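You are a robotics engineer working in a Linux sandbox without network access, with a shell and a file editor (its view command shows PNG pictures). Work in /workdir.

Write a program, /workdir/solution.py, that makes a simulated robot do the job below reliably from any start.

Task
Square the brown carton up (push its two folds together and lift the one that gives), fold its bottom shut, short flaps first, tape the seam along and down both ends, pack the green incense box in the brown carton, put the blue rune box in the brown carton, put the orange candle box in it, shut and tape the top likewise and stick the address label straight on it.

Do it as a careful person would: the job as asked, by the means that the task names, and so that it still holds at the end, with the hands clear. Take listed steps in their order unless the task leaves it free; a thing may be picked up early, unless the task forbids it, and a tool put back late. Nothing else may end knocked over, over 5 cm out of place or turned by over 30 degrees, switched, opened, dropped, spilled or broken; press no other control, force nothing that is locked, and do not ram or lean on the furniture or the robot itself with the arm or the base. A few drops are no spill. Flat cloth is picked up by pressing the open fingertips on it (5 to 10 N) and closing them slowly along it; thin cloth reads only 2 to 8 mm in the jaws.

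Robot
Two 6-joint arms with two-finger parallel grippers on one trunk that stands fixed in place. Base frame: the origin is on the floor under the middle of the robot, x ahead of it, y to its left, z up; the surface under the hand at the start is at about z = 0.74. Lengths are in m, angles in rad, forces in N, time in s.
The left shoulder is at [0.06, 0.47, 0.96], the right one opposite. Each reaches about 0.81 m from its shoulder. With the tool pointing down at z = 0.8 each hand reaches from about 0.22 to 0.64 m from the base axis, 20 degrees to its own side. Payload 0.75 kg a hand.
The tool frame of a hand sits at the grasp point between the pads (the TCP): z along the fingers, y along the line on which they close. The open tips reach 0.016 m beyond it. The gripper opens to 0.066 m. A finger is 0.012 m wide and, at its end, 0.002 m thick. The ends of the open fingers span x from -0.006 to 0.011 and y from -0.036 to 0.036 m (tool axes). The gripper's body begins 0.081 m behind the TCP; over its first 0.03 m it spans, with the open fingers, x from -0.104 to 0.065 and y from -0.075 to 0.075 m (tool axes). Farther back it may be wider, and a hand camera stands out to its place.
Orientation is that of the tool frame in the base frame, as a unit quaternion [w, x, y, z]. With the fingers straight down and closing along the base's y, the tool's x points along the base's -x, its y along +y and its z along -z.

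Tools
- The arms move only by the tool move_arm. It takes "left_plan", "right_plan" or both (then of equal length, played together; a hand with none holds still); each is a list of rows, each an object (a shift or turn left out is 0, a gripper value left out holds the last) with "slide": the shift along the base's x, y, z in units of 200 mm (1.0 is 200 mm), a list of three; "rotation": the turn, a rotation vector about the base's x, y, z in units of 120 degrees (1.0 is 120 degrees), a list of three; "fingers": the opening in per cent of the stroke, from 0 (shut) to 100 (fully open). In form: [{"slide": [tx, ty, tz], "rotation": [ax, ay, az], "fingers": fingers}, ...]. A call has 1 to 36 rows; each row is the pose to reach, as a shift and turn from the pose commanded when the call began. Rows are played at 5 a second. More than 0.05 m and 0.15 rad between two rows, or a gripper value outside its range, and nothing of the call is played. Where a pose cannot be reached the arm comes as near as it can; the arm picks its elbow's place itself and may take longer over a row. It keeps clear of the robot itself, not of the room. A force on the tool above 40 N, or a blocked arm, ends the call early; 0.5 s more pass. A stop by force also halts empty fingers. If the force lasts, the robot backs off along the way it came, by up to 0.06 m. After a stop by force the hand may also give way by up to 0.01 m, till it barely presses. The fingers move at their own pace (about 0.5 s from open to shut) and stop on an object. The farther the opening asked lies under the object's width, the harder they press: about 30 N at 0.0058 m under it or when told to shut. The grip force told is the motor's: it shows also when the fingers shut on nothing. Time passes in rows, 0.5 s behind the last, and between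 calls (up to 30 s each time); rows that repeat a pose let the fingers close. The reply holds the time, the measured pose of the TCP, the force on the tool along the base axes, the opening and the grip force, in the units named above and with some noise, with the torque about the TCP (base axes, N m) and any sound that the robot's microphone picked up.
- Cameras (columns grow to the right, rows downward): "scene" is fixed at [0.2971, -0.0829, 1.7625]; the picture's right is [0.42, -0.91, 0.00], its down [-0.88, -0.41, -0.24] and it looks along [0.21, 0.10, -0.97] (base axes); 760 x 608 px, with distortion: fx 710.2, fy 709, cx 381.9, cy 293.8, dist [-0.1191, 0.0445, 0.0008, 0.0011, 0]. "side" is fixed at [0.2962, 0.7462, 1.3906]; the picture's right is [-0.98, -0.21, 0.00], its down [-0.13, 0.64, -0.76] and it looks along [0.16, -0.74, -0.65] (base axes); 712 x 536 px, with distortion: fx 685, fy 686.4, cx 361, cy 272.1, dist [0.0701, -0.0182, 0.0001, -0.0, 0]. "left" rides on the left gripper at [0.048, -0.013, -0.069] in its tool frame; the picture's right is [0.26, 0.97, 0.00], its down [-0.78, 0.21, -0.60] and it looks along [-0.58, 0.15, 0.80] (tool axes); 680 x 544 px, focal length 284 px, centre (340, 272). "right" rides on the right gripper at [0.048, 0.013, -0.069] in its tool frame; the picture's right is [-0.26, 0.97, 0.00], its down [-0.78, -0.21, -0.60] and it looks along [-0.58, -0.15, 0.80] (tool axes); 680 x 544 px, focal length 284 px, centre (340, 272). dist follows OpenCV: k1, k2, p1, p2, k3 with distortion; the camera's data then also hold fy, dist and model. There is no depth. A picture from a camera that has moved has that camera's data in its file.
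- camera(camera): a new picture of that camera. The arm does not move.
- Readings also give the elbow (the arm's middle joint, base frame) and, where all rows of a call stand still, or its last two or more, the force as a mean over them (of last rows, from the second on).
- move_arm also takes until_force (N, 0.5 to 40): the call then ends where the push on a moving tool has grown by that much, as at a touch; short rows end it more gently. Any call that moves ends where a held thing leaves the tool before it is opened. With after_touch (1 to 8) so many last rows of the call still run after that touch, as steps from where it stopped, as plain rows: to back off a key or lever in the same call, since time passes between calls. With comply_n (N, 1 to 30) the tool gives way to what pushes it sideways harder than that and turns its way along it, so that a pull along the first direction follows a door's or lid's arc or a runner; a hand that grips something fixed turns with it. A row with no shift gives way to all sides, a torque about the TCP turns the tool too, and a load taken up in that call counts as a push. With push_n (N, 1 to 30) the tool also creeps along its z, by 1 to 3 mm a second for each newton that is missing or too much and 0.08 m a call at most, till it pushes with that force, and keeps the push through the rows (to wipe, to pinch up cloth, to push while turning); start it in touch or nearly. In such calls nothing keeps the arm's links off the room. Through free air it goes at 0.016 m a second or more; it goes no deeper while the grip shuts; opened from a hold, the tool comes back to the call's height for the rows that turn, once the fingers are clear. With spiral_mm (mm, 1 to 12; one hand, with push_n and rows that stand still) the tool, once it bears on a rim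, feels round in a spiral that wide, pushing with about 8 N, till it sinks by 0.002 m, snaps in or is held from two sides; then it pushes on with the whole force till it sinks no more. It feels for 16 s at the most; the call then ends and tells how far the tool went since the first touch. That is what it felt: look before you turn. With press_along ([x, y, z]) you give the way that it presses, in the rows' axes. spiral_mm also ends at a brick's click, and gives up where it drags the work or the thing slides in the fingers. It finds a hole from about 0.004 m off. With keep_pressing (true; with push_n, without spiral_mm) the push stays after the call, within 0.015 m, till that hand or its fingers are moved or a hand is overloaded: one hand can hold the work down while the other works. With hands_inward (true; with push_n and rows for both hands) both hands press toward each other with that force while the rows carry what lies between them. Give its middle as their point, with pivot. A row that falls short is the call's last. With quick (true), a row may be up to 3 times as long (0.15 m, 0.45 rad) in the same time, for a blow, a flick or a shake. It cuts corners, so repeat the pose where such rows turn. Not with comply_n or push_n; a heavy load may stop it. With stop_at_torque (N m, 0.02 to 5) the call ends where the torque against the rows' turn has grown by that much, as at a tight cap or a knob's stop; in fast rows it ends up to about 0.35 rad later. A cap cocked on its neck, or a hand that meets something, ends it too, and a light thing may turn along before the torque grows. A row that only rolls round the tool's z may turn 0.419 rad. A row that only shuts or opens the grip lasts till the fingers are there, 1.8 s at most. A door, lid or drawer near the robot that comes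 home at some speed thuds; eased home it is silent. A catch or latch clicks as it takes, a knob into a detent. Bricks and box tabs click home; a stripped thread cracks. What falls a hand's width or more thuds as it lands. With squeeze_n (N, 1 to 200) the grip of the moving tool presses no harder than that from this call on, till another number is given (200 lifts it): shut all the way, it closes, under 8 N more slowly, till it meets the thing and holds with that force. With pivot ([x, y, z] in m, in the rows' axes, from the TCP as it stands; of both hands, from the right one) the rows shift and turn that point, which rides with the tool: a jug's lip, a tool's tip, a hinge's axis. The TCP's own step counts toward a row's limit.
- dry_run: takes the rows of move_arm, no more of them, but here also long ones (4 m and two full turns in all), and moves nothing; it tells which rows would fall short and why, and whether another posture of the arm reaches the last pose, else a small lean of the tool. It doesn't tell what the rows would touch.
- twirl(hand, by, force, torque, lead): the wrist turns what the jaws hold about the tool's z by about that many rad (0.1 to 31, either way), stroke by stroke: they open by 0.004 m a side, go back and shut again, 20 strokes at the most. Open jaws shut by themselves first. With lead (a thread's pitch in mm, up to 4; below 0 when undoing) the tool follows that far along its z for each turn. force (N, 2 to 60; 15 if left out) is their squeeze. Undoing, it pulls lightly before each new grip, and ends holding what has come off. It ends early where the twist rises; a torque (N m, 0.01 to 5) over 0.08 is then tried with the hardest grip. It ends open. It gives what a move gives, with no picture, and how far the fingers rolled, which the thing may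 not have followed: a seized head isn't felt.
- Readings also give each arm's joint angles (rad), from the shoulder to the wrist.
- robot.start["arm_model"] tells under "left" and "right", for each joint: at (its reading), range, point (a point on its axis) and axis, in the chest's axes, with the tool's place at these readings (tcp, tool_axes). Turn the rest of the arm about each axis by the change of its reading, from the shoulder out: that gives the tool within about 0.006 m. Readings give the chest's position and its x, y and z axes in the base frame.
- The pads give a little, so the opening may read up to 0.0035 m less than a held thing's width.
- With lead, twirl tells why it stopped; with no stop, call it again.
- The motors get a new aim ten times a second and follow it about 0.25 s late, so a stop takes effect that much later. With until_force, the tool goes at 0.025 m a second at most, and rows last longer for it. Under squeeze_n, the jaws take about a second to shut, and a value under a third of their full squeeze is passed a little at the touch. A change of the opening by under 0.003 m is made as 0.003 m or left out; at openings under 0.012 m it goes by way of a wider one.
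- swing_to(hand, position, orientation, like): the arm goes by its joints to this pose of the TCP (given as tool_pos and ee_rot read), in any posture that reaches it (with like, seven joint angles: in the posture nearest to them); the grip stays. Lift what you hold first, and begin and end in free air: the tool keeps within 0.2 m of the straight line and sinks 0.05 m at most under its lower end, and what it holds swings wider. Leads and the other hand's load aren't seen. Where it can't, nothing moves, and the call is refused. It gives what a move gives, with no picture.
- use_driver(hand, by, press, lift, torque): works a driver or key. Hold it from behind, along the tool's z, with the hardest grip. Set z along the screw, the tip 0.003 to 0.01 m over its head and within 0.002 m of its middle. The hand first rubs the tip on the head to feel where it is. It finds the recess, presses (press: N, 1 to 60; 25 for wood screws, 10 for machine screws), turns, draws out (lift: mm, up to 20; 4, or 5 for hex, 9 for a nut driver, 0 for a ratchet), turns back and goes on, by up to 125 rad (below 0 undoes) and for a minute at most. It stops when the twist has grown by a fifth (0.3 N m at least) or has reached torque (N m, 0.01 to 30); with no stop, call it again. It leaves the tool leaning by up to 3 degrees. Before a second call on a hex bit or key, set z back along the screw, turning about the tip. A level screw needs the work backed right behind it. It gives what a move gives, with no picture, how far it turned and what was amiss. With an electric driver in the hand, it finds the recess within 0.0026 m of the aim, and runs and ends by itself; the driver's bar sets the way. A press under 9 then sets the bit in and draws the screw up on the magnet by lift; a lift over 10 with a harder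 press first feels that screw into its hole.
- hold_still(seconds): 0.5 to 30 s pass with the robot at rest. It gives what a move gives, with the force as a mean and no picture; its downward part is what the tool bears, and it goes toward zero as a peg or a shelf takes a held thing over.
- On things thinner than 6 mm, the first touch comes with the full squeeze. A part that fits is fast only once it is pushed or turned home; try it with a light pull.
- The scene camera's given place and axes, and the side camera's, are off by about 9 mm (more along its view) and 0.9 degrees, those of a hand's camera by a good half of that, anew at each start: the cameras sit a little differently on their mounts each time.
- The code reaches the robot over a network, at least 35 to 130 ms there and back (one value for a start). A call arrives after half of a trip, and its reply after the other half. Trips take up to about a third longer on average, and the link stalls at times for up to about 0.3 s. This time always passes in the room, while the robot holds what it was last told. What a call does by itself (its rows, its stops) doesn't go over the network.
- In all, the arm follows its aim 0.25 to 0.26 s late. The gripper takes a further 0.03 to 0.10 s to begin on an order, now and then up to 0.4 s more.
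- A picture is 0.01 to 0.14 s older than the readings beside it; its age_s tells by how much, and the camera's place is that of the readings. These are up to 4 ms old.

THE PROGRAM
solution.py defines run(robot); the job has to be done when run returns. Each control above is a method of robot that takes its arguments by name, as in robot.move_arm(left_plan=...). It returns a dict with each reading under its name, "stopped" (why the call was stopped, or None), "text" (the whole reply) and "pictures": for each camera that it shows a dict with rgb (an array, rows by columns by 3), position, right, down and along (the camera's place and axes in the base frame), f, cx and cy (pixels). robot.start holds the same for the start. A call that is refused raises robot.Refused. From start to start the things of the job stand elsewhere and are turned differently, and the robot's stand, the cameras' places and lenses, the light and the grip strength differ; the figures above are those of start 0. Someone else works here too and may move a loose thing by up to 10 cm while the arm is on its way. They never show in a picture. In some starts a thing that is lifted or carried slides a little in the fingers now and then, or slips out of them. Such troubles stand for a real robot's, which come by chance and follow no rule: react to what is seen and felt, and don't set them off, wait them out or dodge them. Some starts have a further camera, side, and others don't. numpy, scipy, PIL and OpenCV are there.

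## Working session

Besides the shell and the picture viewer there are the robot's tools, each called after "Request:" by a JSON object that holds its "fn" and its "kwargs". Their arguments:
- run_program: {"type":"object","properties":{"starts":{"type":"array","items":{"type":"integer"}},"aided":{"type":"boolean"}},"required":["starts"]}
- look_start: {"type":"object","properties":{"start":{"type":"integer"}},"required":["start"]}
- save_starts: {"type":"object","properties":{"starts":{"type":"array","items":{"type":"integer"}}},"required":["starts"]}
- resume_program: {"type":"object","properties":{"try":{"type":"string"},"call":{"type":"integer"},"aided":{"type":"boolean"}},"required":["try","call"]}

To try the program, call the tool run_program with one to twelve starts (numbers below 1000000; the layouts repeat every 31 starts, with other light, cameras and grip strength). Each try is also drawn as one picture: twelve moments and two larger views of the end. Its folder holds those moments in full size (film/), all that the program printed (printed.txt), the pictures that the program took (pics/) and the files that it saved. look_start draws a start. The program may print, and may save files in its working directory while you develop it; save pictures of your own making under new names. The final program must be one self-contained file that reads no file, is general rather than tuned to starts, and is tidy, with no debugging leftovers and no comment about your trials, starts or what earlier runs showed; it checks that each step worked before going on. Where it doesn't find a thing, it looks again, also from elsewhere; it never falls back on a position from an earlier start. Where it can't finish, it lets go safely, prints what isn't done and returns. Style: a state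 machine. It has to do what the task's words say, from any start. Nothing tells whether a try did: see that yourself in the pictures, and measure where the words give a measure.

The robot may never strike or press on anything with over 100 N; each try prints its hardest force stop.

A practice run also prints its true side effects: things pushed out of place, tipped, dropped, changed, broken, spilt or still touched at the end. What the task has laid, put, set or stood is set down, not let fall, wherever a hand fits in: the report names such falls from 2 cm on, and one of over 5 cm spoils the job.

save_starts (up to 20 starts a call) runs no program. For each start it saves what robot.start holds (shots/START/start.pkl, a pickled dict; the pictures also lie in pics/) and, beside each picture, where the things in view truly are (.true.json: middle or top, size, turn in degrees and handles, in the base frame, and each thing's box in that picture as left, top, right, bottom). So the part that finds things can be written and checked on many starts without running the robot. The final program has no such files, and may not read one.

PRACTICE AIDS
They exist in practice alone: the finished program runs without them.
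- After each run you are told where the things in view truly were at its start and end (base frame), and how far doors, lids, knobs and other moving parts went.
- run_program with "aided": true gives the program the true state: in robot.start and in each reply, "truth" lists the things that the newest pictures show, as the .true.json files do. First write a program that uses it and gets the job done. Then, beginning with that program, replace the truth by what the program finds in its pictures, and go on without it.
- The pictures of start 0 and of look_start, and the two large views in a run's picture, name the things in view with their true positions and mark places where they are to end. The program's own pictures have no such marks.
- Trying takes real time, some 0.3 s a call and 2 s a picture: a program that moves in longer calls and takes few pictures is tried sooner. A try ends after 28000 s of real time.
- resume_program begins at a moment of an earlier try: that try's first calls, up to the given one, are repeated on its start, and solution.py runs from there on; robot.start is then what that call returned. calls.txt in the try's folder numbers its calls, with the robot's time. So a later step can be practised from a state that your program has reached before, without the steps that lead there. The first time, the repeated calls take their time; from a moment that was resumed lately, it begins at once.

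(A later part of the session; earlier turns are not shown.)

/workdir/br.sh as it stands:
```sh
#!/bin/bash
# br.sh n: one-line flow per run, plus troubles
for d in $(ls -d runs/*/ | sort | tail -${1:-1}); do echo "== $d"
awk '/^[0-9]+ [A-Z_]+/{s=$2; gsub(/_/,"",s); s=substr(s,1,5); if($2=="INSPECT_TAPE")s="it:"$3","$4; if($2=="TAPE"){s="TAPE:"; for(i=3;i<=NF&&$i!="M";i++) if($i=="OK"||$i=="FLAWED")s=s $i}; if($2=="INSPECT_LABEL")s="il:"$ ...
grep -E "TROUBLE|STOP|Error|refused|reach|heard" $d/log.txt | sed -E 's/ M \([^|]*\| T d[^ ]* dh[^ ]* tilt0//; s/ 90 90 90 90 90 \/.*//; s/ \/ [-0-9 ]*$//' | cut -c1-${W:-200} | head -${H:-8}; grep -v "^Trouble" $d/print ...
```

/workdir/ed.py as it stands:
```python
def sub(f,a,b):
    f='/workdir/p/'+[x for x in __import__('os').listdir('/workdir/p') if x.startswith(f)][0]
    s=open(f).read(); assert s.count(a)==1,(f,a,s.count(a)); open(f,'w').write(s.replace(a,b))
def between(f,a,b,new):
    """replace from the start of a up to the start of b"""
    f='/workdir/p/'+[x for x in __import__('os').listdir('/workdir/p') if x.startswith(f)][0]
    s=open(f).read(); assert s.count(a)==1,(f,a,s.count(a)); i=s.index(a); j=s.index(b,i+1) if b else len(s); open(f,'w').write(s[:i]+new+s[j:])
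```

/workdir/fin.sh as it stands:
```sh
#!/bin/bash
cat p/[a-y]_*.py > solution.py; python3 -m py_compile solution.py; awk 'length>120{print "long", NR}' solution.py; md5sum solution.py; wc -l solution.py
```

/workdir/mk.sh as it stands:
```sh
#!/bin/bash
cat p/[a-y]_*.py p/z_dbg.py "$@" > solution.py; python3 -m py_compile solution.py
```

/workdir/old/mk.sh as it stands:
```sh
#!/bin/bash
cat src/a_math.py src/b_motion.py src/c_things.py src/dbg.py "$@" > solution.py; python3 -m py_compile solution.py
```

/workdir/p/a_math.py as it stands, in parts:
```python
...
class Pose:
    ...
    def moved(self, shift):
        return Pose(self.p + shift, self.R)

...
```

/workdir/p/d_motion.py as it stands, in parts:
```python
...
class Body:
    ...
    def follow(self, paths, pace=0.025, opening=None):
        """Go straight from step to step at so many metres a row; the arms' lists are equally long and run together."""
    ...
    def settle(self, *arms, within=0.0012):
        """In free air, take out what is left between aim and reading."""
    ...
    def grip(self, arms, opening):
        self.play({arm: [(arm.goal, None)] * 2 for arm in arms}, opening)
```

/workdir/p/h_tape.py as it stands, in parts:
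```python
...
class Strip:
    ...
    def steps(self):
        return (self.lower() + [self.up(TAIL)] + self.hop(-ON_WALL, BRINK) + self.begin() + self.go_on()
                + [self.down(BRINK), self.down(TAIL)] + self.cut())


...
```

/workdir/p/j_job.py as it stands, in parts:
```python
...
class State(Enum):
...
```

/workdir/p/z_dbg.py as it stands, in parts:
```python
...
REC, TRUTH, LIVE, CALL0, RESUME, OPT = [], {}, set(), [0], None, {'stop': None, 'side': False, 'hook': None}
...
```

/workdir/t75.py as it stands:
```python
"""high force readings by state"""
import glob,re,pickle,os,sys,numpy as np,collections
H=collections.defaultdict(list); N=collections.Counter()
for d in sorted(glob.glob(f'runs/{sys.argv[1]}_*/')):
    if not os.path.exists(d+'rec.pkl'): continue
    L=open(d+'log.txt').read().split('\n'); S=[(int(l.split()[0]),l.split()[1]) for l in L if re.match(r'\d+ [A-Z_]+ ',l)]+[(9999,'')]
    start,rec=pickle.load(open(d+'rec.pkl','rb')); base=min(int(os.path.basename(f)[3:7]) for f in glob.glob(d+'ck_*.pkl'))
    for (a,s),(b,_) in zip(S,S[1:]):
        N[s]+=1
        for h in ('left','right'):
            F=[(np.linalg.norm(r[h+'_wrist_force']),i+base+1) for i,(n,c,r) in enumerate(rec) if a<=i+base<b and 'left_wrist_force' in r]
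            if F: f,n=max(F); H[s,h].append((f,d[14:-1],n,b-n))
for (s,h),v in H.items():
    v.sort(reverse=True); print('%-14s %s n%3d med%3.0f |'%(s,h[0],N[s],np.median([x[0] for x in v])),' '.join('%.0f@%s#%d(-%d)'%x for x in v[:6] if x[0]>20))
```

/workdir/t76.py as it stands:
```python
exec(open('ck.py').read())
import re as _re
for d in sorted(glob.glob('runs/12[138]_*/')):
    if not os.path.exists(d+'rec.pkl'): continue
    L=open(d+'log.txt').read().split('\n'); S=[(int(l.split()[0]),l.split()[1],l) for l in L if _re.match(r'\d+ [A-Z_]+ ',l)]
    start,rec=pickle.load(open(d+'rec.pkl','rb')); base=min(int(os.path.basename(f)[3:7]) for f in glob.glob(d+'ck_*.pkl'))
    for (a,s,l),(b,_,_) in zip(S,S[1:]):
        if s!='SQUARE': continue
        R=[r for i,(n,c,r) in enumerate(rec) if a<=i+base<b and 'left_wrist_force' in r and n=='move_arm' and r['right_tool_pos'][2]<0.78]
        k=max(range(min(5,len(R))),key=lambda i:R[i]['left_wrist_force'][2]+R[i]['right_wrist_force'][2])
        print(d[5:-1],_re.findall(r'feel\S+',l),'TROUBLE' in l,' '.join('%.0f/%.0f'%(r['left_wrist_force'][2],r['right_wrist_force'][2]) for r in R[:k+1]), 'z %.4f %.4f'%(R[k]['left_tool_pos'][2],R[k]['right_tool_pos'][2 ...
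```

```bash
cd /workdir && cat > e1.py <<'EOF'
from ed import *
between('d_', "        for depth, pace in ((0.008, 0.012)", "    def grip(", '''        def level(arm):
            return (arm.pose @ point)[2] - height

        def lower(to, pace):
            self.follow({arm: [step.moved(Z * (height + to(arm) - (step.pose @ point)[2]))]
                         for arm, step in steps.items()}, pace)

        lower(lambda arm: 0.008, 0.012)
        self.settle(*steps)
        lower(lambda arm: -0.003, 0.003)
        lower(lambda arm: level(arm) - 0.006, 0.003)
        return {arm: level(arm) for arm in steps}

''')
EOF
python3 e1.py; cat > v/s2.py <<'EOF'
OPT['stop']=lambda j,s: j.visits[State.RECOVER]>4 or s in (State.CREASE,State.TAKE_GUN) or j.visits[s]>4
EOF
./mk.sh v/s2.py
```

```text
(no output)
```

Request:
{"fn": "run_program", "kwargs": {"starts": [364,365,366,367,368,369,370,371], "aided": true}}

```text
start 364: the program ran to its end; ended at 290 s after 164 calls; force stops 0; side effects: none; picture: runs/132_start364/film.png
truly, at the start (base frame, m): brown carton middle [0.465, -0.015, 0.742], turned -90.0 degrees; green incense box middle [0.412, 0.271, 0.762], turned -91.0 degrees; brown carton inside top [0.42, -0.015, 0.818], turned -90.0 degrees; blue rune box middle [0.568, -0.399, 0.765], turned -172.0 degrees; orange candle box middle [0.605, -0.493, 0.774], turned -161.0 degrees; address label middle [0.547, 0.262, 0.824], turned -94.0 degrees; brown carton back bottom flap middle [0.376, -0.165, 0.751], turned to 0.0 degrees (shut 90.0, open 0.0); brown carton back wall middle [0.465, -0.165, 0.751], turned to 178.0 degrees (shut 90.0, open 0.0); brown carton back top flap middle [0.554, -0.165, 0.751], turned to 0.0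 degrees (shut 90.0, open 0.0); brown carton front bottom flap middle [0.376, -0.015, 0.742], turned to 0.0 degrees (shut 90.0, open 0.0); brown carton left bottom flap middle [0.38, 0.02, 0.748], turned to 0.0 degrees (shut 90.0, open 0.0); brown carton left wall middle [0.465, 0.02, 0.748], turned to 2.0 degrees (shut 90.0, open 0.0); brown carton front top flap middle [0.554, -0.015, 0.742], turned to 0.0 degrees (shut 90.0, open 0.0); brown carton left top flap middle [0.55, 0.02, 0.748], turned to 0.0 degrees (shut 90.0, open 0.0); order board middle [0.512, 0.264, 0.744], turned -94.0 degrees; red tape gun middle [0.467, -0.545, 0.778], turned -67.0 degrees
truly, at the end (base frame, m): brown carton middle [0.344, 0.009, 0.866], turned -89.0 degrees; green incense box middle [0.412, 0.271, 0.762], turned -91.0 degrees; brown carton inside top [0.421, 0.011, 0.911], turned -89.0 degrees; blue rune box middle [0.568, -0.399, 0.765], turned -172.0 degrees; orange candle box middle [0.605, -0.493, 0.774], turned -161.0 degrees; address label middle [0.547, 0.262, 0.824], turned -94.0 degrees; brown carton left bottom flap middle [0.419, 0.085, 0.916], turned to 85.3 degrees (shut 90.0, open 0.0); brown carton right bottom flap middle [0.423, -0.063, 0.916], turned to 85.2 degrees (shut 90.0, open 0.0); brown carton left wall middle [0.418, 0.123, 0.866], turned to 89.9 degrees (shut 90.0, open 0.0); brown carton front bottom flap middle [0.366, 0.01, 0.949], turned to 34.7 degrees (shut 90.0, open 0.0); brown carton right wall middle [0.424, -0.101, 0.866], turned to 89.9 degrees (shut 90.0, open 0.0); brown carton back bottom flap middle [0.477, 0.012, 0.949], turned to 33.1 degrees (shut 90.0, open 0.0); brown carton left top flap middle [0.418, 0.123, 0.782], turned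 to 0.0 degrees (shut 90.0, open 0.0); brown carton right top flap middle [0.424, -0.101, 0.782], turned to -0.0 degrees (shut 90.0, open 0.0); brown carton back wall middle [0.498, 0.013, 0.866], turned to 90.1 degrees (shut 90.0, open 0.0); brown carton front top flap middle [0.345, 0.009, 0.778], turned to 1.6 degrees (shut 90.0, open 0.0)
truly, parts that move: brown carton back bottom flap turns from 90 (shut) to 0 (open) degrees: 0 at the start, 0 to 69 on the way, 33.1 at the end; brown carton back wall turns from 90 (shut) to 0 (open) degrees: 178 at the start, 70.2 to 178 on the way, 90.1 at the end; brown carton back top flap turns from 90 (shut) to 0 (open) degrees: 0 at the start, 0 to 1.5 on the way, 1 at the end; brown carton front bottom flap turns from 90 (shut) to 0 (open) degrees: 0 at the start, -0.5 to 63.4 on the way, 34.7 at the end; brown carton left bottom flap turns from 90 (shut) to 0 (open) degrees: 0 at the start, -21.8 to 90 on the way, 85.3 at the end; brown carton left wall turns from 90 (shut) to 0 (open) degrees: 2 at the start, 2 to 109.8 on the way, 89.9 at the end; brown carton front top flap turns from 90 (shut) to 0 (open) degrees: 0 at the start, 0 to 3.3 on the way, 1.6 at the end; brown carton left top flap turns from 90 (shut) to 0 (open) degrees: 0 at the start, 0 to 0 on the way, 0 at the end

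start 365: the program ran to its end; ended at 321 s after 174 calls; force stops 0; side effects: none; picture: runs/132_start365/film.png
truly, at the start (base frame, m): brown carton middle [0.414, 0.057, 0.742], turned -80.0 degrees; green incense box middle [0.584, 0.325, 0.762], turned 87.0 degrees; brown carton inside top [0.37, 0.049, 0.818], turned -80.0 degrees; blue rune box middle [0.45, -0.325, 0.765], turned -97.0 degrees; orange candle box middle [0.551, -0.314, 0.774], turned -86.0 degrees; address label middle [0.45, 0.34, 0.824], turned 84.0 degrees; brown carton back bottom flap middle [0.353, -0.107, 0.751], turned to 0.0 degrees (shut 90.0, open 0.0); brown carton left wall middle [0.408, 0.091, 0.748], turned to 2.0 degrees (shut 90.0, open 0.0); label feeder middle [0.424, 0.343, 0.786], turned 84.0 degrees; brown carton left bottom flap middle [0.325, 0.076, 0.748], turned to 0.0 degrees (shut 90.0, open 0.0); brown carton left top flap middle [0.492, 0.106, 0.748], turned to 0.0 degrees (shut 90.0, open 0.0); brown carton back wall middle [0.441, -0.091, 0.751], turned to 178.0 degrees (shut 90.0, open 0.0); brown carton front bottom flap middle [0.327, 0.041, 0.742], turned to 0.0 degrees (shut 90.0, open 0.0); brown carton front top flap middle [0.502, 0.072, 0.742], turned to 0.0 degrees (shut 90.0, open 0.0); order board middle [0.485, 0.336, 0.744], turned 84.0 degrees; brown carton back top flap middle [0.528, -0.075, 0.751], turned to 0.0 degrees (shut 90.0, open 0.0)
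truly, at the end (base frame, m): brown carton middle [0.338, 0.007, 0.866], turned -91.0 degrees; green incense box middle [0.584, 0.325, 0.762], turned 87.0 degrees; brown carton inside top [0.415, 0.006, 0.911], turned -91.0 degrees; blue rune box middle [0.45, -0.325, 0.765], turned -97.0 degrees; orange candle box middle [0.551, -0.314, 0.774], turned -86.0 degrees; address label middle [0.45, 0.34, 0.824], turned 84.0 degrees; brown carton left bottom flap middle [0.416, 0.08, 0.916], turned to 85.3 degrees (shut 90.0, open 0.0); brown carton right bottom flap middle [0.414, -0.068, 0.916], turned to 85.2 degrees (shut 90.0, open 0.0); brown carton front bottom flap middle [0.36, 0.007, 0.948], turned to 35.0 degrees (shut 90.0, open 0.0); brown carton left wall middle [0.417, 0.118, 0.866], turned to 89.9 degrees (shut 90.0, open 0.0); brown carton right wall middle [0.414, -0.106, 0.866], turned to 89.9 degrees (shut 90.0, open 0.0); brown carton back bottom flap middle [0.471, 0.005, 0.949], turned to 33.0 degrees (shut 90.0, open 0.0); brown carton left top flap middle [0.417, 0.118, 0.782], turned to 0.0 degrees (shut 90.0, open 0.0); brown carton right top flap middle [0.414, -0.106, 0.782], turned to -0.0 degrees (shut 90.0, open 0.0); label feeder middle [0.424, 0.343, 0.786], turned 84.0 degrees; brown carton back wall middle [0.492, 0.005, 0.866], turned to 90.1 degrees (shut 90.0, open 0.0)
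truly, parts that move: brown carton back bottom flap turns from 90 (shut) to 0 (open) degrees: 0 at the start, -0.7 to 68.7 on the way, 33 at the end; brown carton left wall turns from 90 (shut) to 0 (open) degrees: 2 at the start, 2 to 108.5 on the way, 89.9 at the end; brown carton left bottom flap turns from 90 (shut) to 0 (open) degrees: 0 at the start, -21.6 to 92.3 on the way, 85.3 at the end; brown carton left top flap turns from 90 (shut) to 0 (open) degrees: 0 at the start, 0 to 0 on the way, 0 at the end; brown carton back wall turns from 90 (shut) to 0 (open) degrees: 178 at the start, 71.5 to 178 on the way, 90.1 at the end; brown carton front bottom flap turns from 90 (shut) to 0 (open) degrees: 0 at the start, -0.5 to 63.6 on the way, 35 at the end; brown carton front top flap turns from 90 (shut) to 0 (open) degrees: 0 at the start, 0 to 1.8 on the way, 1 at the end; brown carton back top flap turns from 90 (shut) to 0 (open) degrees: 0 at the start, 0 to 1.1 on the way, 0.7 at the end

start 366: the program ran to its end; ended at 342 s after 202 calls; force stops 0; side effects: none; picture: runs/132_start366/film.png
truly, at the start (base frame, m): green incense box middle [0.365, 0.285, 0.762], turned -87.0 degrees; brown carton inside top [0.42, 0.035, 0.818], turned -90.0 degrees; blue rune box middle [0.455, -0.359, 0.765], turned -117.0 degrees; orange candle box middle [0.554, -0.382, 0.774], turned -106.0 degrees; address label middle [0.5, 0.285, 0.824], turned -90.0 degrees; brown carton right bottom flap middle [0.38, -0.15, 0.744], turned to -0.0 degrees (shut 90.0, open 0.0); brown carton back bottom flap middle [0.376, -0.115, 0.751], turned to 0.0 degrees (shut 90.0, open 0.0); brown carton right wall middle [0.465, -0.15, 0.744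], turned to 2.0 degrees (shut 90.0, open 0.0); brown carton back wall middle [0.465, -0.115, 0.751], turned to 178.0 degrees (shut 90.0, open 0.0); brown carton left bottom flap middle [0.38, 0.07, 0.748], turned to 0.0 degrees (shut 90.0, open 0.0); brown carton front bottom flap middle [0.376, 0.035, 0.742], turned to 0.0 degrees (shut 90.0, open 0.0); brown carton left wall middle [0.465, 0.07, 0.748], turned to 2.0 degrees (shut 90.0, open 0.0); brown carton right top flap middle [0.55, -0.15, 0.744], turned to -0.0 degrees (shut 90.0, open 0.0); brown carton back top flap middle [0.554, -0.115, 0.751], turned to 0.0 degrees (shut 90.0, open 0.0); label feeder middle [0.526, 0.285, 0.786], turned -90.0 degrees; order board middle [0.465, 0.285, 0.744], turned -90.0 degrees
truly, at the end (base frame, m): brown carton middle [0.348, 0.004, 0.866], turned -86.0 degrees; green incense box middle [0.365, 0.285, 0.762], turned -87.0 degrees; brown carton inside top [0.425, 0.009, 0.911], turned -86.0 degrees; blue rune box middle [0.455, -0.359, 0.765], turned -117.0 degrees; orange candle box middle [0.554, -0.382, 0.774], turned -106.0 degrees; address label middle [0.5, 0.285, 0.824], turned -90.0 degrees; brown carton left bottom flap middle [0.42, 0.082, 0.916], turned to 85.4 degrees (shut 90.0, open 0.0); brown carton right bottom flap middle [0.429, -0.065, 0.916], turned to 85.2 degrees (shut 90.0, open 0.0); brown carton left wall middle [0.418, 0.12, 0.866], turned to 89.9 degrees (shut 90.0, open 0.0); brown carton front bottom flap middle [0.37, 0.005, 0.948], turned to 35.2 degrees (shut 90.0, open 0.0); brown carton right wall middle [0.432, -0.103, 0.866], turned to 89.9 degrees (shut 90.0, open 0.0); brown carton back bottom flap middle [0.481, 0.012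, 0.949], turned to 33.0 degrees (shut 90.0, open 0.0); brown carton left top flap middle [0.418, 0.12, 0.782], turned to 0.0 degrees (shut 90.0, open 0.0); brown carton right top flap middle [0.432, -0.103, 0.782], turned to -0.0 degrees (shut 90.0, open 0.0); brown carton back wall middle [0.501, 0.013, 0.866], turned to 90.1 degrees (shut 90.0, open 0.0); label feeder middle [0.526, 0.285, 0.786], turned -90.0 degrees
truly, parts that move: brown carton right bottom flap turns from 90 (shut) to 0 (open) degrees: -0 at the start, -20.1 to 97.6 on the way, 85.2 at the end; brown carton back bottom flap turns from 90 (shut) to 0 (open) degrees: 0 at the start, -1 to 69.1 on the way, 33 at the end; brown carton right wall turns from 90 (shut) to 0 (open) degrees: 2 at the start, 2 to 111.7 on the way, 89.9 at the end; brown carton back wall turns from 90 (shut) to 0 (open) degrees: 178 at the start, 68.3 to 178 on the way, 90.1 at the end; brown carton left bottom flap turns from 90 (shut) to 0 (open) degrees: 0 at the start, -20.8 to 90.3 on the way, 85.4 at the end; brown carton front bottom flap turns from 90 (shut) to 0 (open) degrees: 0 at the start, -1.2 to 64.1 on the way, 35.2 at the end; brown carton left wall turns from 90 (shut) to 0 (open) degrees: 2 at the start, 2 to 111.7 on the way, 89.9 at the end; brown carton right top flap turns from 90 (shut) to 0 (open) degrees: -0 at the start, -0 to -0 on the way, -0 at the end

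start 367: the program ran to its end; ended at 437 s after 239 calls; force stops 0; side effects: none; picture: runs/132_start367/film.png
truly, at the start (base frame, m): brown carton middle [0.434, 0.065, 0.742], turned -82.0 degrees; green incense box middle [0.449, 0.366, 0.762], turned -76.0 degrees; brown carton inside top [0.39, 0.059, 0.818], turned -82.0 degrees; blue rune box middle [0.653, -0.505, 0.765], turned 67.0 degrees; orange candle box middle [0.553, -0.488, 0.774], turned 78.0 degrees; address label middle [0.581, 0.392, 0.824], turned -79.0 degrees; brown carton left wall middle [0.429, 0.1, 0.748], turned to 2.0 degrees (shut 90.0, open 0.0); brown carton left bottom flap middle [0.345, 0.088, 0.748], turned to 0.0 degrees (shut 90.0, open 0.0); brown carton back bottom flap middle [0.366, -0.095, 0.751], turned to 0.0 degrees (shut 90.0, open 0.0); brown carton front bottom flap middle [0.346, 0.053, 0.742], turned to 0.0 degrees (shut 90.0, open 0.0); brown carton left top flap middle [0.513, 0.112, 0.748], turned to 0.0 degrees (shut 90.0, open 0.0); brown carton front top flap middle [0.522, 0.077, 0.742], turned to 0.0 degrees (shut 90.0, open 0.0); brown carton back wall middle [0.454, -0.083, 0.751], turned to 178.0 degrees (shut 90.0, open 0.0); brown carton back top flap middle [0.542, -0.071, 0.751], turned to 0.0 degrees (shut 90.0, open 0.0); order board middle [0.547, 0.385, 0.744], turned -79.0 degrees; carton leaflet middle [0.716, 0.014, 0.873], turned -92.0 degrees
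truly, at the end (base frame, m): brown carton middle [0.347, -0.001, 0.866], turned -86.0 degrees; green incense box middle [0.449, 0.366, 0.762], turned -76.0 degrees; brown carton inside top [0.424, 0.005, 0.911], turned -86.0 degrees; blue rune box middle [0.653, -0.505, 0.765], turned 67.0 degrees; orange candle box middle [0.553, -0.488, 0.774], turned 78.0 degrees; address label middle [0.581, 0.392, 0.824], turned -79.0 degrees; brown carton left bottom flap middle [0.418, 0.078, 0.916], turned to 85.2 degrees (shut 90.0, open 0.0); brown carton right bottom flap middle [0.429, -0.069, 0.916], turned to 85.2 degrees (shut 90.0, open 0.0); brown carton left wall middle [0.416, 0.116, 0.866], turned to 89.9 degrees (shut 90.0, open 0.0); brown carton front bottom flap middle [0.369, 0.0, 0.949], turned to 34.5 degrees (shut 90.0, open 0.0); brown carton right wall middle [0.432, -0.107, 0.866], turned to 89.9 degrees (shut 90.0, open 0.0); brown carton back bottom flap middle [0.48, 0.009, 0.949], turned to 32.4 degrees (shut 90.0, open 0.0); brown carton left top flap middle [0.416, 0.116, 0.782], turned to 0.0 degrees (shut 90.0, open 0.0); brown carton right top flap middle [0.432, -0.107, 0.782], turned to 0.0 degrees (shut 90.0, open 0.0); brown carton back wall middle [0.5, 0.01, 0.866], turned to 90.1 degrees (shut 90.0, open 0.0); brown carton front top flap middle [0.348, -0.001, 0.778], turned to 0.9 degrees (shut 90.0, open 0.0)
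truly, parts that move: brown carton left wall turns from 90 (shut) to 0 (open) degrees: 2 at the start, 2 to 109.6 on the way, 89.9 at the end; brown carton left bottom flap turns from 90 (shut) to 0 (open) degrees: 0 at the start, -21 to 90.4 on the way, 85.2 at the end; brown carton back bottom flap turns from 90 (shut) to 0 (open) degrees: 0 at the start, -0.6 to 67.7 on the way, 32.4 at the end; brown carton front bottom flap turns from 90 (shut) to 0 (open) degrees: 0 at the start, -0.1 to 63.1 on the way, 34.5 at the end; brown carton left top flap turns from 90 (shut) to 0 (open) degrees: 0 at the start, 0 to 0 on the way, 0 at the end; brown carton front top flap turns from 90 (shut) to 0 (open) degrees: 0 at the start, 0 to 2.8 on the way, 0.9 at the end; brown carton back wall turns from 90 (shut) to 0 (open) degrees: 178 at the start, 70.4 to 178 on the way, 90.1 at the end; brown carton back top flap turns from 90 (shut) to 0 (open) degrees: 0 at the start, -0.1 to 1.5 on the way, 0.9 at the end
Trouble as I tried to square the carton: the carton has stayed flat

start 368: the program ran to its end; ended at 351 s after 208 calls; force stops 0; side effects: none; picture: runs/132_start368/film.png
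truly, at the start (base frame, m): brown carton middle [0.36, 0.048, 0.742], turned -75.0 degrees; green incense box middle [0.441, 0.25, 0.762], turned -10.0 degrees; brown carton inside top [0.317, 0.037, 0.818], turned -75.0 degrees; blue rune box middle [0.425, -0.522, 0.765], turned -20.0 degrees; orange candle box middle [0.437, -0.421, 0.774], turned -9.0 degrees; address label middle [0.471, 0.382, 0.824], turned -13.0 degrees; brown carton left top flap middle [0.434, 0.104, 0.748], turned to 0.0 degrees (shut 90.0, open 0.0); brown carton left wall middle [0.352, 0.082, 0.748], turned to 2.0 degrees (shut 90.0, open 0.0); brown carton front top flap middle [0.446, 0.071, 0.742], turned to 0.0 degrees (shut 90.0, open 0.0); brown carton left bottom flap middle [0.269, 0.061, 0.748], turned to 0.0 degrees (shut 90.0, open 0.0); order board middle [0.463, 0.348, 0.744], turned -13.0 degrees; label feeder middle [0.476, 0.408, 0.786], turned -13.0 degrees; brown carton front bottom flap middle [0.274, 0.026, 0.742], turned to 0.0 degrees (shut 90.0, open 0.0); brown carton back bottom flap middle [0.312, -0.119, 0.751], turned to 0.0 degrees (shut 90.0, open 0.0); brown carton back wall middle [0.398, -0.097, 0.751], turned to 178.0 degrees (shut 90.0, open 0.0); brown carton back top flap middle [0.484, -0.074, 0.751], turned to 0.0 degrees (shut 90.0, open 0.0)
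truly, at the end (base frame, m): brown carton middle [0.344, 0.011, 0.866], turned -88.0 degrees; green incense box middle [0.441, 0.25, 0.762], turned -10.0 degrees; brown carton inside top [0.42, 0.014, 0.911], turned -88.0 degrees; blue rune box middle [0.425, -0.522, 0.765], turned -20.0 degrees; orange candle box middle [0.437, -0.421, 0.774], turned -9.0 degrees; address label middle [0.471, 0.382, 0.824], turned -13.0 degrees; brown carton left bottom flap middle [0.418, 0.087, 0.916], turned to 85.3 degrees (shut 90.0, open 0.0); brown carton right bottom flap middle [0.423, -0.06, 0.916], turned to 85.3 degrees (shut 90.0, open 0.0); brown carton left wall middle [0.417, 0.125, 0.866], turned to 89.9 degrees (shut 90.0, open 0.0); brown carton front bottom flap middle [0.365, 0.012, 0.948], turned to 35.0 degrees (shut 90.0, open 0.0); brown carton right wall middle [0.424, -0.098, 0.866], turned to 89.9 degrees (shut 90.0, open 0.0); brown carton back bottom flap middle [0.476, 0.016, 0.949], turned to 32.9 degrees (shut 90.0, open 0.0); brown carton left top flap middle [0.417, 0.125, 0.782], turned to 0.0 degrees (shut 90.0, open 0.0); brown carton right top flap middle [0.424, -0.098, 0.782], turned to -0.0 degrees (shut 90.0, open 0.0); brown carton back wall middle [0.497, 0.016, 0.866], turned to 90.1 degrees (shut 90.0, open 0.0); brown carton front top flap middle [0.344, 0.011, 0.778], turned to 1.3 degrees (shut 90.0, open 0.0)
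truly, parts that move: brown carton left top flap turns from 90 (shut) to 0 (open) degrees: 0 at the start, 0 to 0 on the way, 0 at the end; brown carton left wall turns from 90 (shut) to 0 (open) degrees: 2 at the start, 2 to 109.1 on the way, 89.9 at the end; brown carton front top flap turns from 90 (shut) to 0 (open) degrees: 0 at the start, 0 to 3.3 on the way, 1.3 at the end; brown carton left bottom flap turns from 90 (shut) to 0 (open) degrees: 0 at the start, -21.4 to 89.9 on the way, 85.3 at the end; brown carton front bottom flap turns from 90 (shut) to 0 (open) degrees: 0 at the start, 0 to 64.2 on the way, 35 at the end; brown carton back bottom flap turns from 90 (shut) to 0 (open) degrees: 0 at the start, -0.8 to 68.6 on the way, 32.9 at the end; brown carton back wall turns from 90 (shut) to 0 (open) degrees: 178 at the start, 70.9 to 178 on the way, 90.1 at the end; brown carton back top flap turns from 90 (shut) to 0 (open) degrees: 0 at the start, -0.5 to 1.3 on the way, 0.6 at the end

start 369: the program ran to its end; ended at 543 s after 267 calls; force stops 0; side effects: none; picture: runs/132_start369/film.png
truly, at the start (base frame, m): brown carton middle [0.331, 0.042, 0.742], turned -6.0 degrees; green incense box middle [0.309, 0.33, 0.762], turned -88.0 degrees; brown carton inside top [0.326, -0.002, 0.818], turned -6.0 degrees; blue rune box middle [0.309, -0.597, 0.765], turned -5.0 degrees; orange candle box middle [0.294, -0.497, 0.774], turned 6.0 degrees; address label middle [0.444, 0.329, 0.824], turned -91.0 degrees; brown carton left wall middle [0.296, 0.046, 0.748], turned to 2.0 degrees (shut 90.0, open 0.0); brown carton left top flap middle [0.306, 0.13, 0.748], turned to 0.0 degrees (shut 90.0, open 0.0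); brown carton front top flap middle [0.341, 0.13, 0.742], turned to 0.0 degrees (shut 90.0, open 0.0); brown carton left bottom flap middle [0.287, -0.039, 0.748], turned to 0.0 degrees (shut 90.0, open 0.0); brown carton back wall middle [0.48, 0.025, 0.751], turned to 178.0 degrees (shut 90.0, open 0.0); brown carton front bottom flap middle [0.321, -0.046, 0.742], turned to 0.0 degrees (shut 90.0, open 0.0); brown carton back top flap middle [0.49, 0.114, 0.751], turned to 0.0 degrees (shut 90.0, open 0.0); brown carton back bottom flap middle [0.47, -0.063, 0.751], turned to 0.0 degrees (shut 90.0, open 0.0); brown carton right top flap middle [0.524, 0.106, 0.744], turned to -0.0 degrees (shut 90.0, open 0.0); label feeder middle [0.47, 0.328, 0.786], turned -91.0 degrees
truly, at the end (base frame, m): brown carton middle [0.347, 0.006, 0.866], turned -89.0 degrees; green incense box middle [0.309, 0.33, 0.762], turned -88.0 degrees; brown carton inside top [0.424, 0.007, 0.911], turned -89.0 degrees; blue rune box middle [0.309, -0.597, 0.765], turned -5.0 degrees; orange candle box middle [0.294, -0.497, 0.774], turned 6.0 degrees; address label middle [0.444, 0.329, 0.824], turned -91.0 degrees; brown carton left bottom flap middle [0.423, 0.08, 0.916], turned to 85.3 degrees (shut 90.0, open 0.0); brown carton right bottom flap middle [0.425, -0.067, 0.916], turned to 85.1 degrees (shut 90.0, open 0.0); brown carton front bottom flap middle [0.369, 0.006, 0.949], turned to 34.4 degrees (shut 90.0, open 0.0); brown carton left wall middle [0.423, 0.118, 0.866], turned to 89.9 degrees (shut 90.0, open 0.0); brown carton right wall middle [0.425, -0.105, 0.866], turned to 89.9 degrees (shut 90.0, open 0.0); brown carton back bottom flap middle [0.48, 0.007, 0.949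], turned to 32.8 degrees (shut 90.0, open 0.0); brown carton left top flap middle [0.423, 0.118, 0.782], turned to 0.0 degrees (shut 90.0, open 0.0); brown carton right top flap middle [0.425, -0.105, 0.782], turned to -0.0 degrees (shut 90.0, open 0.0); brown carton back wall middle [0.501, 0.007, 0.866], turned to 90.1 degrees (shut 90.0, open 0.0); label feeder middle [0.47, 0.328, 0.786], turned -91.0 degrees
truly, parts that move: brown carton left wall turns from 90 (shut) to 0 (open) degrees: 2 at the start, 2 to 109.6 on the way, 89.9 at the end; brown carton left top flap turns from 90 (shut) to 0 (open) degrees: 0 at the start, 0 to 0 on the way, 0 at the end; brown carton front top flap turns from 90 (shut) to 0 (open) degrees: 0 at the start, 0 to 2.2 on the way, 0.3 at the end; brown carton left bottom flap turns from 90 (shut) to 0 (open) degrees: 0 at the start, -21.5 to 88.9 on the way, 85.3 at the end; brown carton back wall turns from 90 (shut) to 0 (open) degrees: 178 at the start, 70.4 to 178 on the way, 90.1 at the end; brown carton front bottom flap turns from 90 (shut) to 0 (open) degrees: 0 at the start, -1.5 to 63.4 on the way, 34.4 at the end; brown carton back top flap turns from 90 (shut) to 0 (open) degrees: 0 at the start, -0.5 to 2.6 on the way, 1.6 at the end; brown carton back bottom flap turns from 90 (shut) to 0 (open) degrees: 0 at the start, -1.4 to 68.7 on the way, 32.8 at the end
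Trouble as I tried to square the carton: the carton has stayed flat

start 370: the program ran to its end; ended at 430 s after 237 calls; force stops 0; side effects: none; picture: runs/132_start370/film.png
truly, at the start (base frame, m): brown carton middle [0.412, 0.091, 0.742], turned -95.0 degrees; green incense box middle [0.365, 0.335, 0.762], turned -87.0 degrees; brown carton inside top [0.367, 0.095, 0.818], turned -95.0 degrees; blue rune box middle [0.394, -0.486, 0.765], turned -19.0 degrees; orange candle box middle [0.404, -0.385, 0.774], turned -8.0 degrees; address label middle [0.5, 0.335, 0.824], turned -90.0 degrees; label feeder middle [0.526, 0.335, 0.786], turned -90.0 degrees; brown carton left wall middle [0.415, 0.126, 0.748], turned to 2.0 degrees (shut 90.0, open 0.0); order board middle [0.465, 0.335, 0.744], turned -90.0 degrees; brown carton left bottom flap middle [0.33, 0.133, 0.748], turned to 0.0 degrees (shut 90.0, open 0.0); brown carton left top flap middle [0.499, 0.119, 0.748], turned to 0.0 degrees (shut 90.0, open 0.0); brown carton front bottom flap middle [0.323, 0.098, 0.742], turned to 0.0 degrees (shut 90.0, open 0.0); brown carton back bottom flap middle [0.311, -0.051, 0.751], turned to 0.0 degrees (shut 90.0, open 0.0); brown carton right bottom flap middle [0.312, -0.086, 0.744], turned to -0.0 degrees (shut 90.0, open 0.0); brown carton front top flap middle [0.5, 0.084, 0.742], turned to 0.0 degrees (shut 90.0, open 0.0); brown carton back wall middle [0.4, -0.058, 0.751], turned to 178.0 degrees (shut 90.0, open 0.0)
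truly, at the end (base frame, m): brown carton middle [0.353, 0.001, 0.866], turned -86.0 degrees; green incense box middle [0.365, 0.335, 0.762], turned -87.0 degrees; brown carton inside top [0.43, 0.006, 0.911], turned -86.0 degrees; blue rune box middle [0.394, -0.486, 0.765], turned -19.0 degrees; orange candle box middle [0.404, -0.385, 0.774], turned -8.0 degrees; address label middle [0.5, 0.335, 0.824], turned -90.0 degrees; brown carton left bottom flap middle [0.425, 0.079, 0.916], turned to 85.4 degrees (shut 90.0, open 0.0); brown carton right bottom flap middle [0.434, -0.068, 0.916], turned to 85.2 degrees (shut 90.0, open 0.0); brown carton left wall middle [0.423, 0.117, 0.866], turned to 89.9 degrees (shut 90.0, open 0.0); brown carton front bottom flap middle [0.375, 0.002, 0.948], turned to 35.0 degrees (shut 90.0, open 0.0); brown carton right wall middle [0.437, -0.106, 0.866], turned to 89.9 degrees (shut 90.0, open 0.0); brown carton back bottom flap middle [0.486, 0.009, 0.949], turned to 33.1 degrees (shut 90.0, open 0.0); brown carton left top flap middle [0.423, 0.117, 0.782], turned to 0.0 degrees (shut 90.0, open 0.0); brown carton right top flap middle [0.437, -0.106, 0.782], turned to -0.0 degrees (shut 90.0, open 0.0); brown carton back wall middle [0.507, 0.01, 0.866], turned to 90.1 degrees (shut 90.0, open 0.0); label feeder middle [0.526, 0.335, 0.786], turned -90.0 degrees
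truly, parts that move: brown carton left wall turns from 90 (shut) to 0 (open) degrees: 2 at the start, 2 to 109.2 on the way, 89.9 at the end; brown carton left bottom flap turns from 90 (shut) to 0 (open) degrees: 0 at the start, -21.1 to 90.9 on the way, 85.4 at the end; brown carton left top flap turns from 90 (shut) to 0 (open) degrees: 0 at the start, 0 to 0 on the way, 0 at the end; brown carton front bottom flap turns from 90 (shut) to 0 (open) degrees: 0 at the start, -0.8 to 64 on the way, 35 at the end; brown carton back bottom flap turns from 90 (shut) to 0 (open) degrees: 0 at the start, -0.6 to 68.8 on the way, 33.1 at the end; brown carton right bottom flap turns from 90 (shut) to 0 (open) degrees: -0 at the start, -21.2 to 96 on the way, 85.2 at the end; brown carton front top flap turns from 90 (shut) to 0 (open) degrees: 0 at the start, 0 to 1.2 on the way, 0.6 at the end; brown carton back wall turns from 90 (shut) to 0 (open) degrees: 178 at the start, 70.8 to 178 on the way, 90.1 at the end

start 371: the program ran to its end; ended at 323 s after 179 calls; force stops 0; side effects: none; picture: runs/132_start371/film.png
truly, at the start (base frame, m): green incense box middle [0.416, 0.453, 0.762], turned -174.0 degrees; brown carton inside top [0.42, 0.085, 0.818], turned -90.0 degrees; blue rune box middle [0.686, -0.469, 0.765], turned 99.0 degrees; orange candle box middle [0.593, -0.508, 0.774], turned 110.0 degrees; address label middle [0.423, 0.318, 0.824], turned -177.0 degrees; label feeder middle [0.424, 0.292, 0.786], turned -177.0 degrees; brown carton left bottom flap middle [0.38, 0.12, 0.748], turned to 0.0 degrees (shut 90.0, open 0.0); brown carton front bottom flap middle [0.376, 0.085, 0.742], turned to 0.0 degrees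 (shut 90.0, open 0.0); brown carton left wall middle [0.465, 0.12, 0.748], turned to 2.0 degrees (shut 90.0, open 0.0); order board middle [0.421, 0.353, 0.744], turned -177.0 degrees; brown carton back bottom flap middle [0.376, -0.065, 0.751], turned to 0.0 degrees (shut 90.0, open 0.0); brown carton left top flap middle [0.55, 0.12, 0.748], turned to 0.0 degrees (shut 90.0, open 0.0); brown carton front top flap middle [0.554, 0.085, 0.742], turned to 0.0 degrees (shut 90.0, open 0.0); brown carton back wall middle [0.465, -0.065, 0.751], turned to 178.0 degrees (shut 90.0, open 0.0); brown carton right bottom flap middle [0.38, -0.1, 0.744], turned to -0.0 degrees (shut 90.0, open 0.0); brown carton right wall middle [0.465, -0.1, 0.744], turned to 2.0 degrees (shut 90.0, open 0.0)
truly, at the end (base frame, m): brown carton middle [0.342, 0.005, 0.866], turned -89.0 degrees; green incense box middle [0.416, 0.453, 0.762], turned -174.0 degrees; brown carton inside top [0.419, 0.007, 0.911], turned -89.0 degrees; blue rune box middle [0.686, -0.469, 0.765], turned 99.0 degrees; orange candle box middle [0.593, -0.508, 0.774], turned 110.0 degrees; address label middle [0.423, 0.318, 0.824], turned -177.0 degrees; brown carton left bottom flap middle [0.417, 0.081, 0.916], turned to 85.4 degrees (shut 90.0, open 0.0); brown carton right bottom flap middle [0.421, -0.067, 0.916], turned to 85.3 degrees (shut 90.0, open 0.0); brown carton left wall middle [0.416, 0.119, 0.866], turned to 89.9 degrees (shut 90.0, open 0.0); brown carton front bottom flap middle [0.364, 0.006, 0.948], turned to 35.5 degrees (shut 90.0, open 0.0); brown carton right wall middle [0.422, -0.105, 0.866], turned to 89.9 degrees (shut 90.0, open 0.0); brown carton back bottom flap middle [0.475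, 0.008, 0.949], turned to 33.2 degrees (shut 90.0, open 0.0); label feeder middle [0.424, 0.292, 0.786], turned -177.0 degrees; brown carton right top flap middle [0.421, -0.105, 0.782], turned to 0.0 degrees (shut 90.0, open 0.0); brown carton left top flap middle [0.416, 0.119, 0.782], turned to 0.0 degrees (shut 90.0, open 0.0); brown carton back wall middle [0.496, 0.009, 0.866], turned to 90.1 degrees (shut 90.0, open 0.0)
truly, parts that move: brown carton left bottom flap turns from 90 (shut) to 0 (open) degrees: 0 at the start, -22.4 to 92.1 on the way, 85.4 at the end; brown carton front bottom flap turns from 90 (shut) to 0 (open) degrees: 0 at the start, -0.9 to 64.4 on the way, 35.5 at the end; brown carton left wall turns from 90 (shut) to 0 (open) degrees: 2 at the start, 2 to 109.3 on the way, 89.9 at the end; brown carton back bottom flap turns from 90 (shut) to 0 (open) degrees: 0 at the start, 0 to 69.3 on the way, 33.2 at the end; brown carton left top flap turns from 90 (shut) to 0 (open) degrees: 0 at the start, 0 to 0 on the way, 0 at the end; brown carton front top flap turns from 90 (shut) to 0 (open) degrees: 0 at the start, 0 to 1.7 on the way, 0.3 at the end; brown carton back wall turns from 90 (shut) to 0 (open) degrees: 178 at the start, 70.7 to 178 on the way, 90.1 at the end; brown carton right bottom flap turns from 90 (shut) to 0 (open) degrees: -0 at the start, -21.1 to 98.5 on the way, 85.3 at the end
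```

```bash
cd /workdir; ./br.sh 8; python3 t75.py 132 | grep -E "SQUARE|LONG"; grep -h LONG_FLAPS runs/132*/log.txt | cut -c1-150; export OMP_NUM_THREADS=1; sed -i "s/runs\/12\[138\]_\*\/'/runs\/'+__import__('sys').argv[1]+'_*\/'/; s/min(5,len/min(7,len/" t76.py; python3 t76.py 132
```

```text
== runs/132_start364/
SURVE SQUAR STAND BEND SHORT LONGF 
== runs/132_start365/
SURVE LINEU SQUAR STAND BEND SHORT LONGF 
== runs/132_start366/
SURVE LINEU SQUAR STAND TRUEU BEND SHORT LONGF 
== runs/132_start367/
SURVE LINEU SQUAR!73 RECOV SQUAR STAND TRUEU BEND SHORT LONGF 
73 SQUARE TROUBLE #93 the carton has stayed flat ['square'] cf0.90 feel(1,-0) last0.90 2 0 0 0 0
== runs/132_start368/
SURVE LINEU SQUAR STAND TRUEU BEND SHORT LONGF 
== runs/132_start369/
SURVE LINEU LINEU SQUAR!88 RECOV LINEU SQUAR STAND TRUEU BEND SHORT LONGF 
88 SQUARE TROUBLE #110 the carton has stayed flat ['square'] cf0.91 feel(-0,-2) last0.91 2 0 0 0 0
== runs/132_start370/
SURVE LINEU LINEU LINEU SQUAR STAND TRUEU BEND SHORT LONGF 
== runs/132_start371/
SURVE LINEU SQUAR STAND BEND SHORT LONGF 
SQUARE         l n 10 med 20 | 26@368#90(-11) 23@369#143(-16) 22@369#107(-3) 21@366#83(-11) 21@364#62(-16)
SQUARE         r n 10 med 19 | 23@371#78(-16)
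LONG_FLAPS     l n  8 med 15 | 
LONG_FLAPS     r n  8 med 10 | 
127 LONG_FLAPS cf0.78 w0.91 M (421,7,866) h91 90 87 87 34 33 | T d(0,-4,0) dh-0.5 tilt0 90 85 85 35 33 / 0 -0 2 1
139 LONG_FLAPS cf0.79 w0.90 M (422,4,866) h89 90 87 87 34 33 | T d(7,-2,0) dh0.1 tilt0 90 85 85 35 33 / 0 -0 1 1
166 LONG_FLAPS cf0.73 w0.90 M (425,10,866) h94 90 87 87 34 33 | T d(-0,1,0) dh0.0 tilt0 90 85 85 35 33 / 0 -0 1 0
200 LONG_FLAPS cf0.76 w0.92 M (420,3,866) h94 90 87 87 34 33 | T d(-4,-2,0) dh-0.2 tilt0 90 85 85 34 32 / 0 0 1 1
173 LONG_FLAPS cf0.79 w0.85 M (421,15,866) h92 90 87 87 33 34 | T d(0,2,0) dh0.3 tilt0 90 85 85 35 33 / 0 -0 1 1
233 LONG_FLAPS cf0.74 w0.90 M (423,8,866) h90 90 87 87 34 32 | T d(-1,2,0) dh-0.3 tilt0 90 85 85 34 33 / 0 -0 0 2
200 LONG_FLAPS cf0.79 w0.94 M (425,7,866) h94 90 87 87 34 34 | T d(-5,1,0) dh-0.0 tilt0 90 85 85 35 33 / 0 -0 1 1
141 LONG_FLAPS cf0.76 w0.91 M (421,8,866) h92 90 87 87 34 34 | T d(2,1,0) dh0.1 tilt0 90 85 85 36 33 / 0 0 0 1
132_start364 ['feel(2,-1)'] False 3/3 2/3 10/8 14/14 z 0.7539 0.7621 x 0.47 y -0.29
132_start365 ['feel(3,-1)'] False 4/4 -4/3 -4/3 -5/2 12/11 12/14 z 0.7558 0.7605 x 0.46 y -0.23
132_start366 ['feel(1,-1)'] False 4/3 3/-4 2/-5 -3/-4 10/7 12/12 z 0.7622 0.7598 x 0.51 y -0.26
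132_start367 ['feel(1,-0)'] True 4/4 4/-5 4/-4 10/7 15/14 z 0.7562 0.7560 x 0.47 y -0.18
132_start367 ['feel(1,-0)'] False 2/3 -3/-3 -4/-4 -5/-5 9/5 12/10 z 0.7566 0.7557 x 0.49 y -0.21
132_start368 ['feel(1,0)'] False 3/3 3/1 13/5 18/9 z 0.7585 0.7595 x 0.50 y -0.22
132_start369 ['feel(-0,-2)'] True 3/3 2/2 2/-5 3/-4 7/12 12/15 z 0.7575 0.7604 x 0.51 y -0.26
132_start369 ['feel(0,-2)'] False 2/2 3/2 12/5 16/13 z 0.7572 0.7602 x 0.51 y -0.27
132_start370 ['feel(0,-1)'] False 4/2 1/-5 2/-4 2/-5 8/7 14/13 z 0.7599 0.7581 x 0.49 y -0.19
132_start371 ['feel(1,1)'] False 3/3 2/3 -5/-5 -4/-5 8/14 9/17 z 0.7586 0.7555 x 0.44 y -0.26
```

```bash
cd /workdir && ./fin.sh && diff <(cat old/solution_128.py) solution.py
```

```text
8ad23b35004bac9bd910966eea62abf6  solution.py
2846 solution.py
1045,1046c1045,1049
<         for depth, pace in ((0.008, 0.012), (-0.007, 0.003)):
<             self.follow({arm: [step.moved(Z * (height + depth - (step.pose @ point)[2]))]
---
>         def level(arm):
>             return (arm.pose @ point)[2] - height
> 
>         def lower(to, pace):
>             self.follow({arm: [step.moved(Z * (height + to(arm) - (step.pose @ point)[2]))]
1048,1050c1051,1056
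<             if depth > 0:
<                 self.settle(*steps)
<         return {arm: (arm.pose @ point)[2] - height for arm in steps}
---
> 
>         lower(lambda arm: 0.008, 0.012)
>         self.settle(*steps)
>         lower(lambda arm: -0.003, 0.003)
>         lower(lambda arm: level(arm) - 0.006, 0.003)
>         return {arm: level(arm) for arm in steps}
1906c1912,1913
<         Each is pinched by its end, as a push from the side would move the carton.
---
>         Each is pinched, as a push from the side would move the carton, and by its very end, lest the fingers meet the
>         other one.
1913c1920
<             pose = flap @ Pose((-0.085, 0, 0.05), aim(0, lean or leans[arm]))
---
>             pose = flap @ Pose((-0.094, 0, 0.05), aim(0, lean or leans[arm]))
2380a2388,2396
> def askew(swivel, seen):
>     """How far the hanging label is turned in the fingers. Held by its corner it swings round a little as it sags.
> 
>     Its bend makes it look a few degrees off; only what is seen beyond these is taken for a slip.
>     """
>     usual = rad(0.07 * swivel) * (abs(swivel) > 25)
>     return usual if seen is None else seen - np.clip(seen - usual, -rad(3), rad(3))
> 
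> 
2590c2606,2607
<         steps = sticking(frame @ Pose(R=Rz(wrap(held.yaw - label.pose.yaw) * seen)), *self.label_hold)
---
>         turn = askew(self.label_hold[1], wrap(label.pose.yaw - held.yaw) if seen else None)
>         steps = sticking(frame @ Pose(R=Rz(-turn)), *self.label_hold)
```

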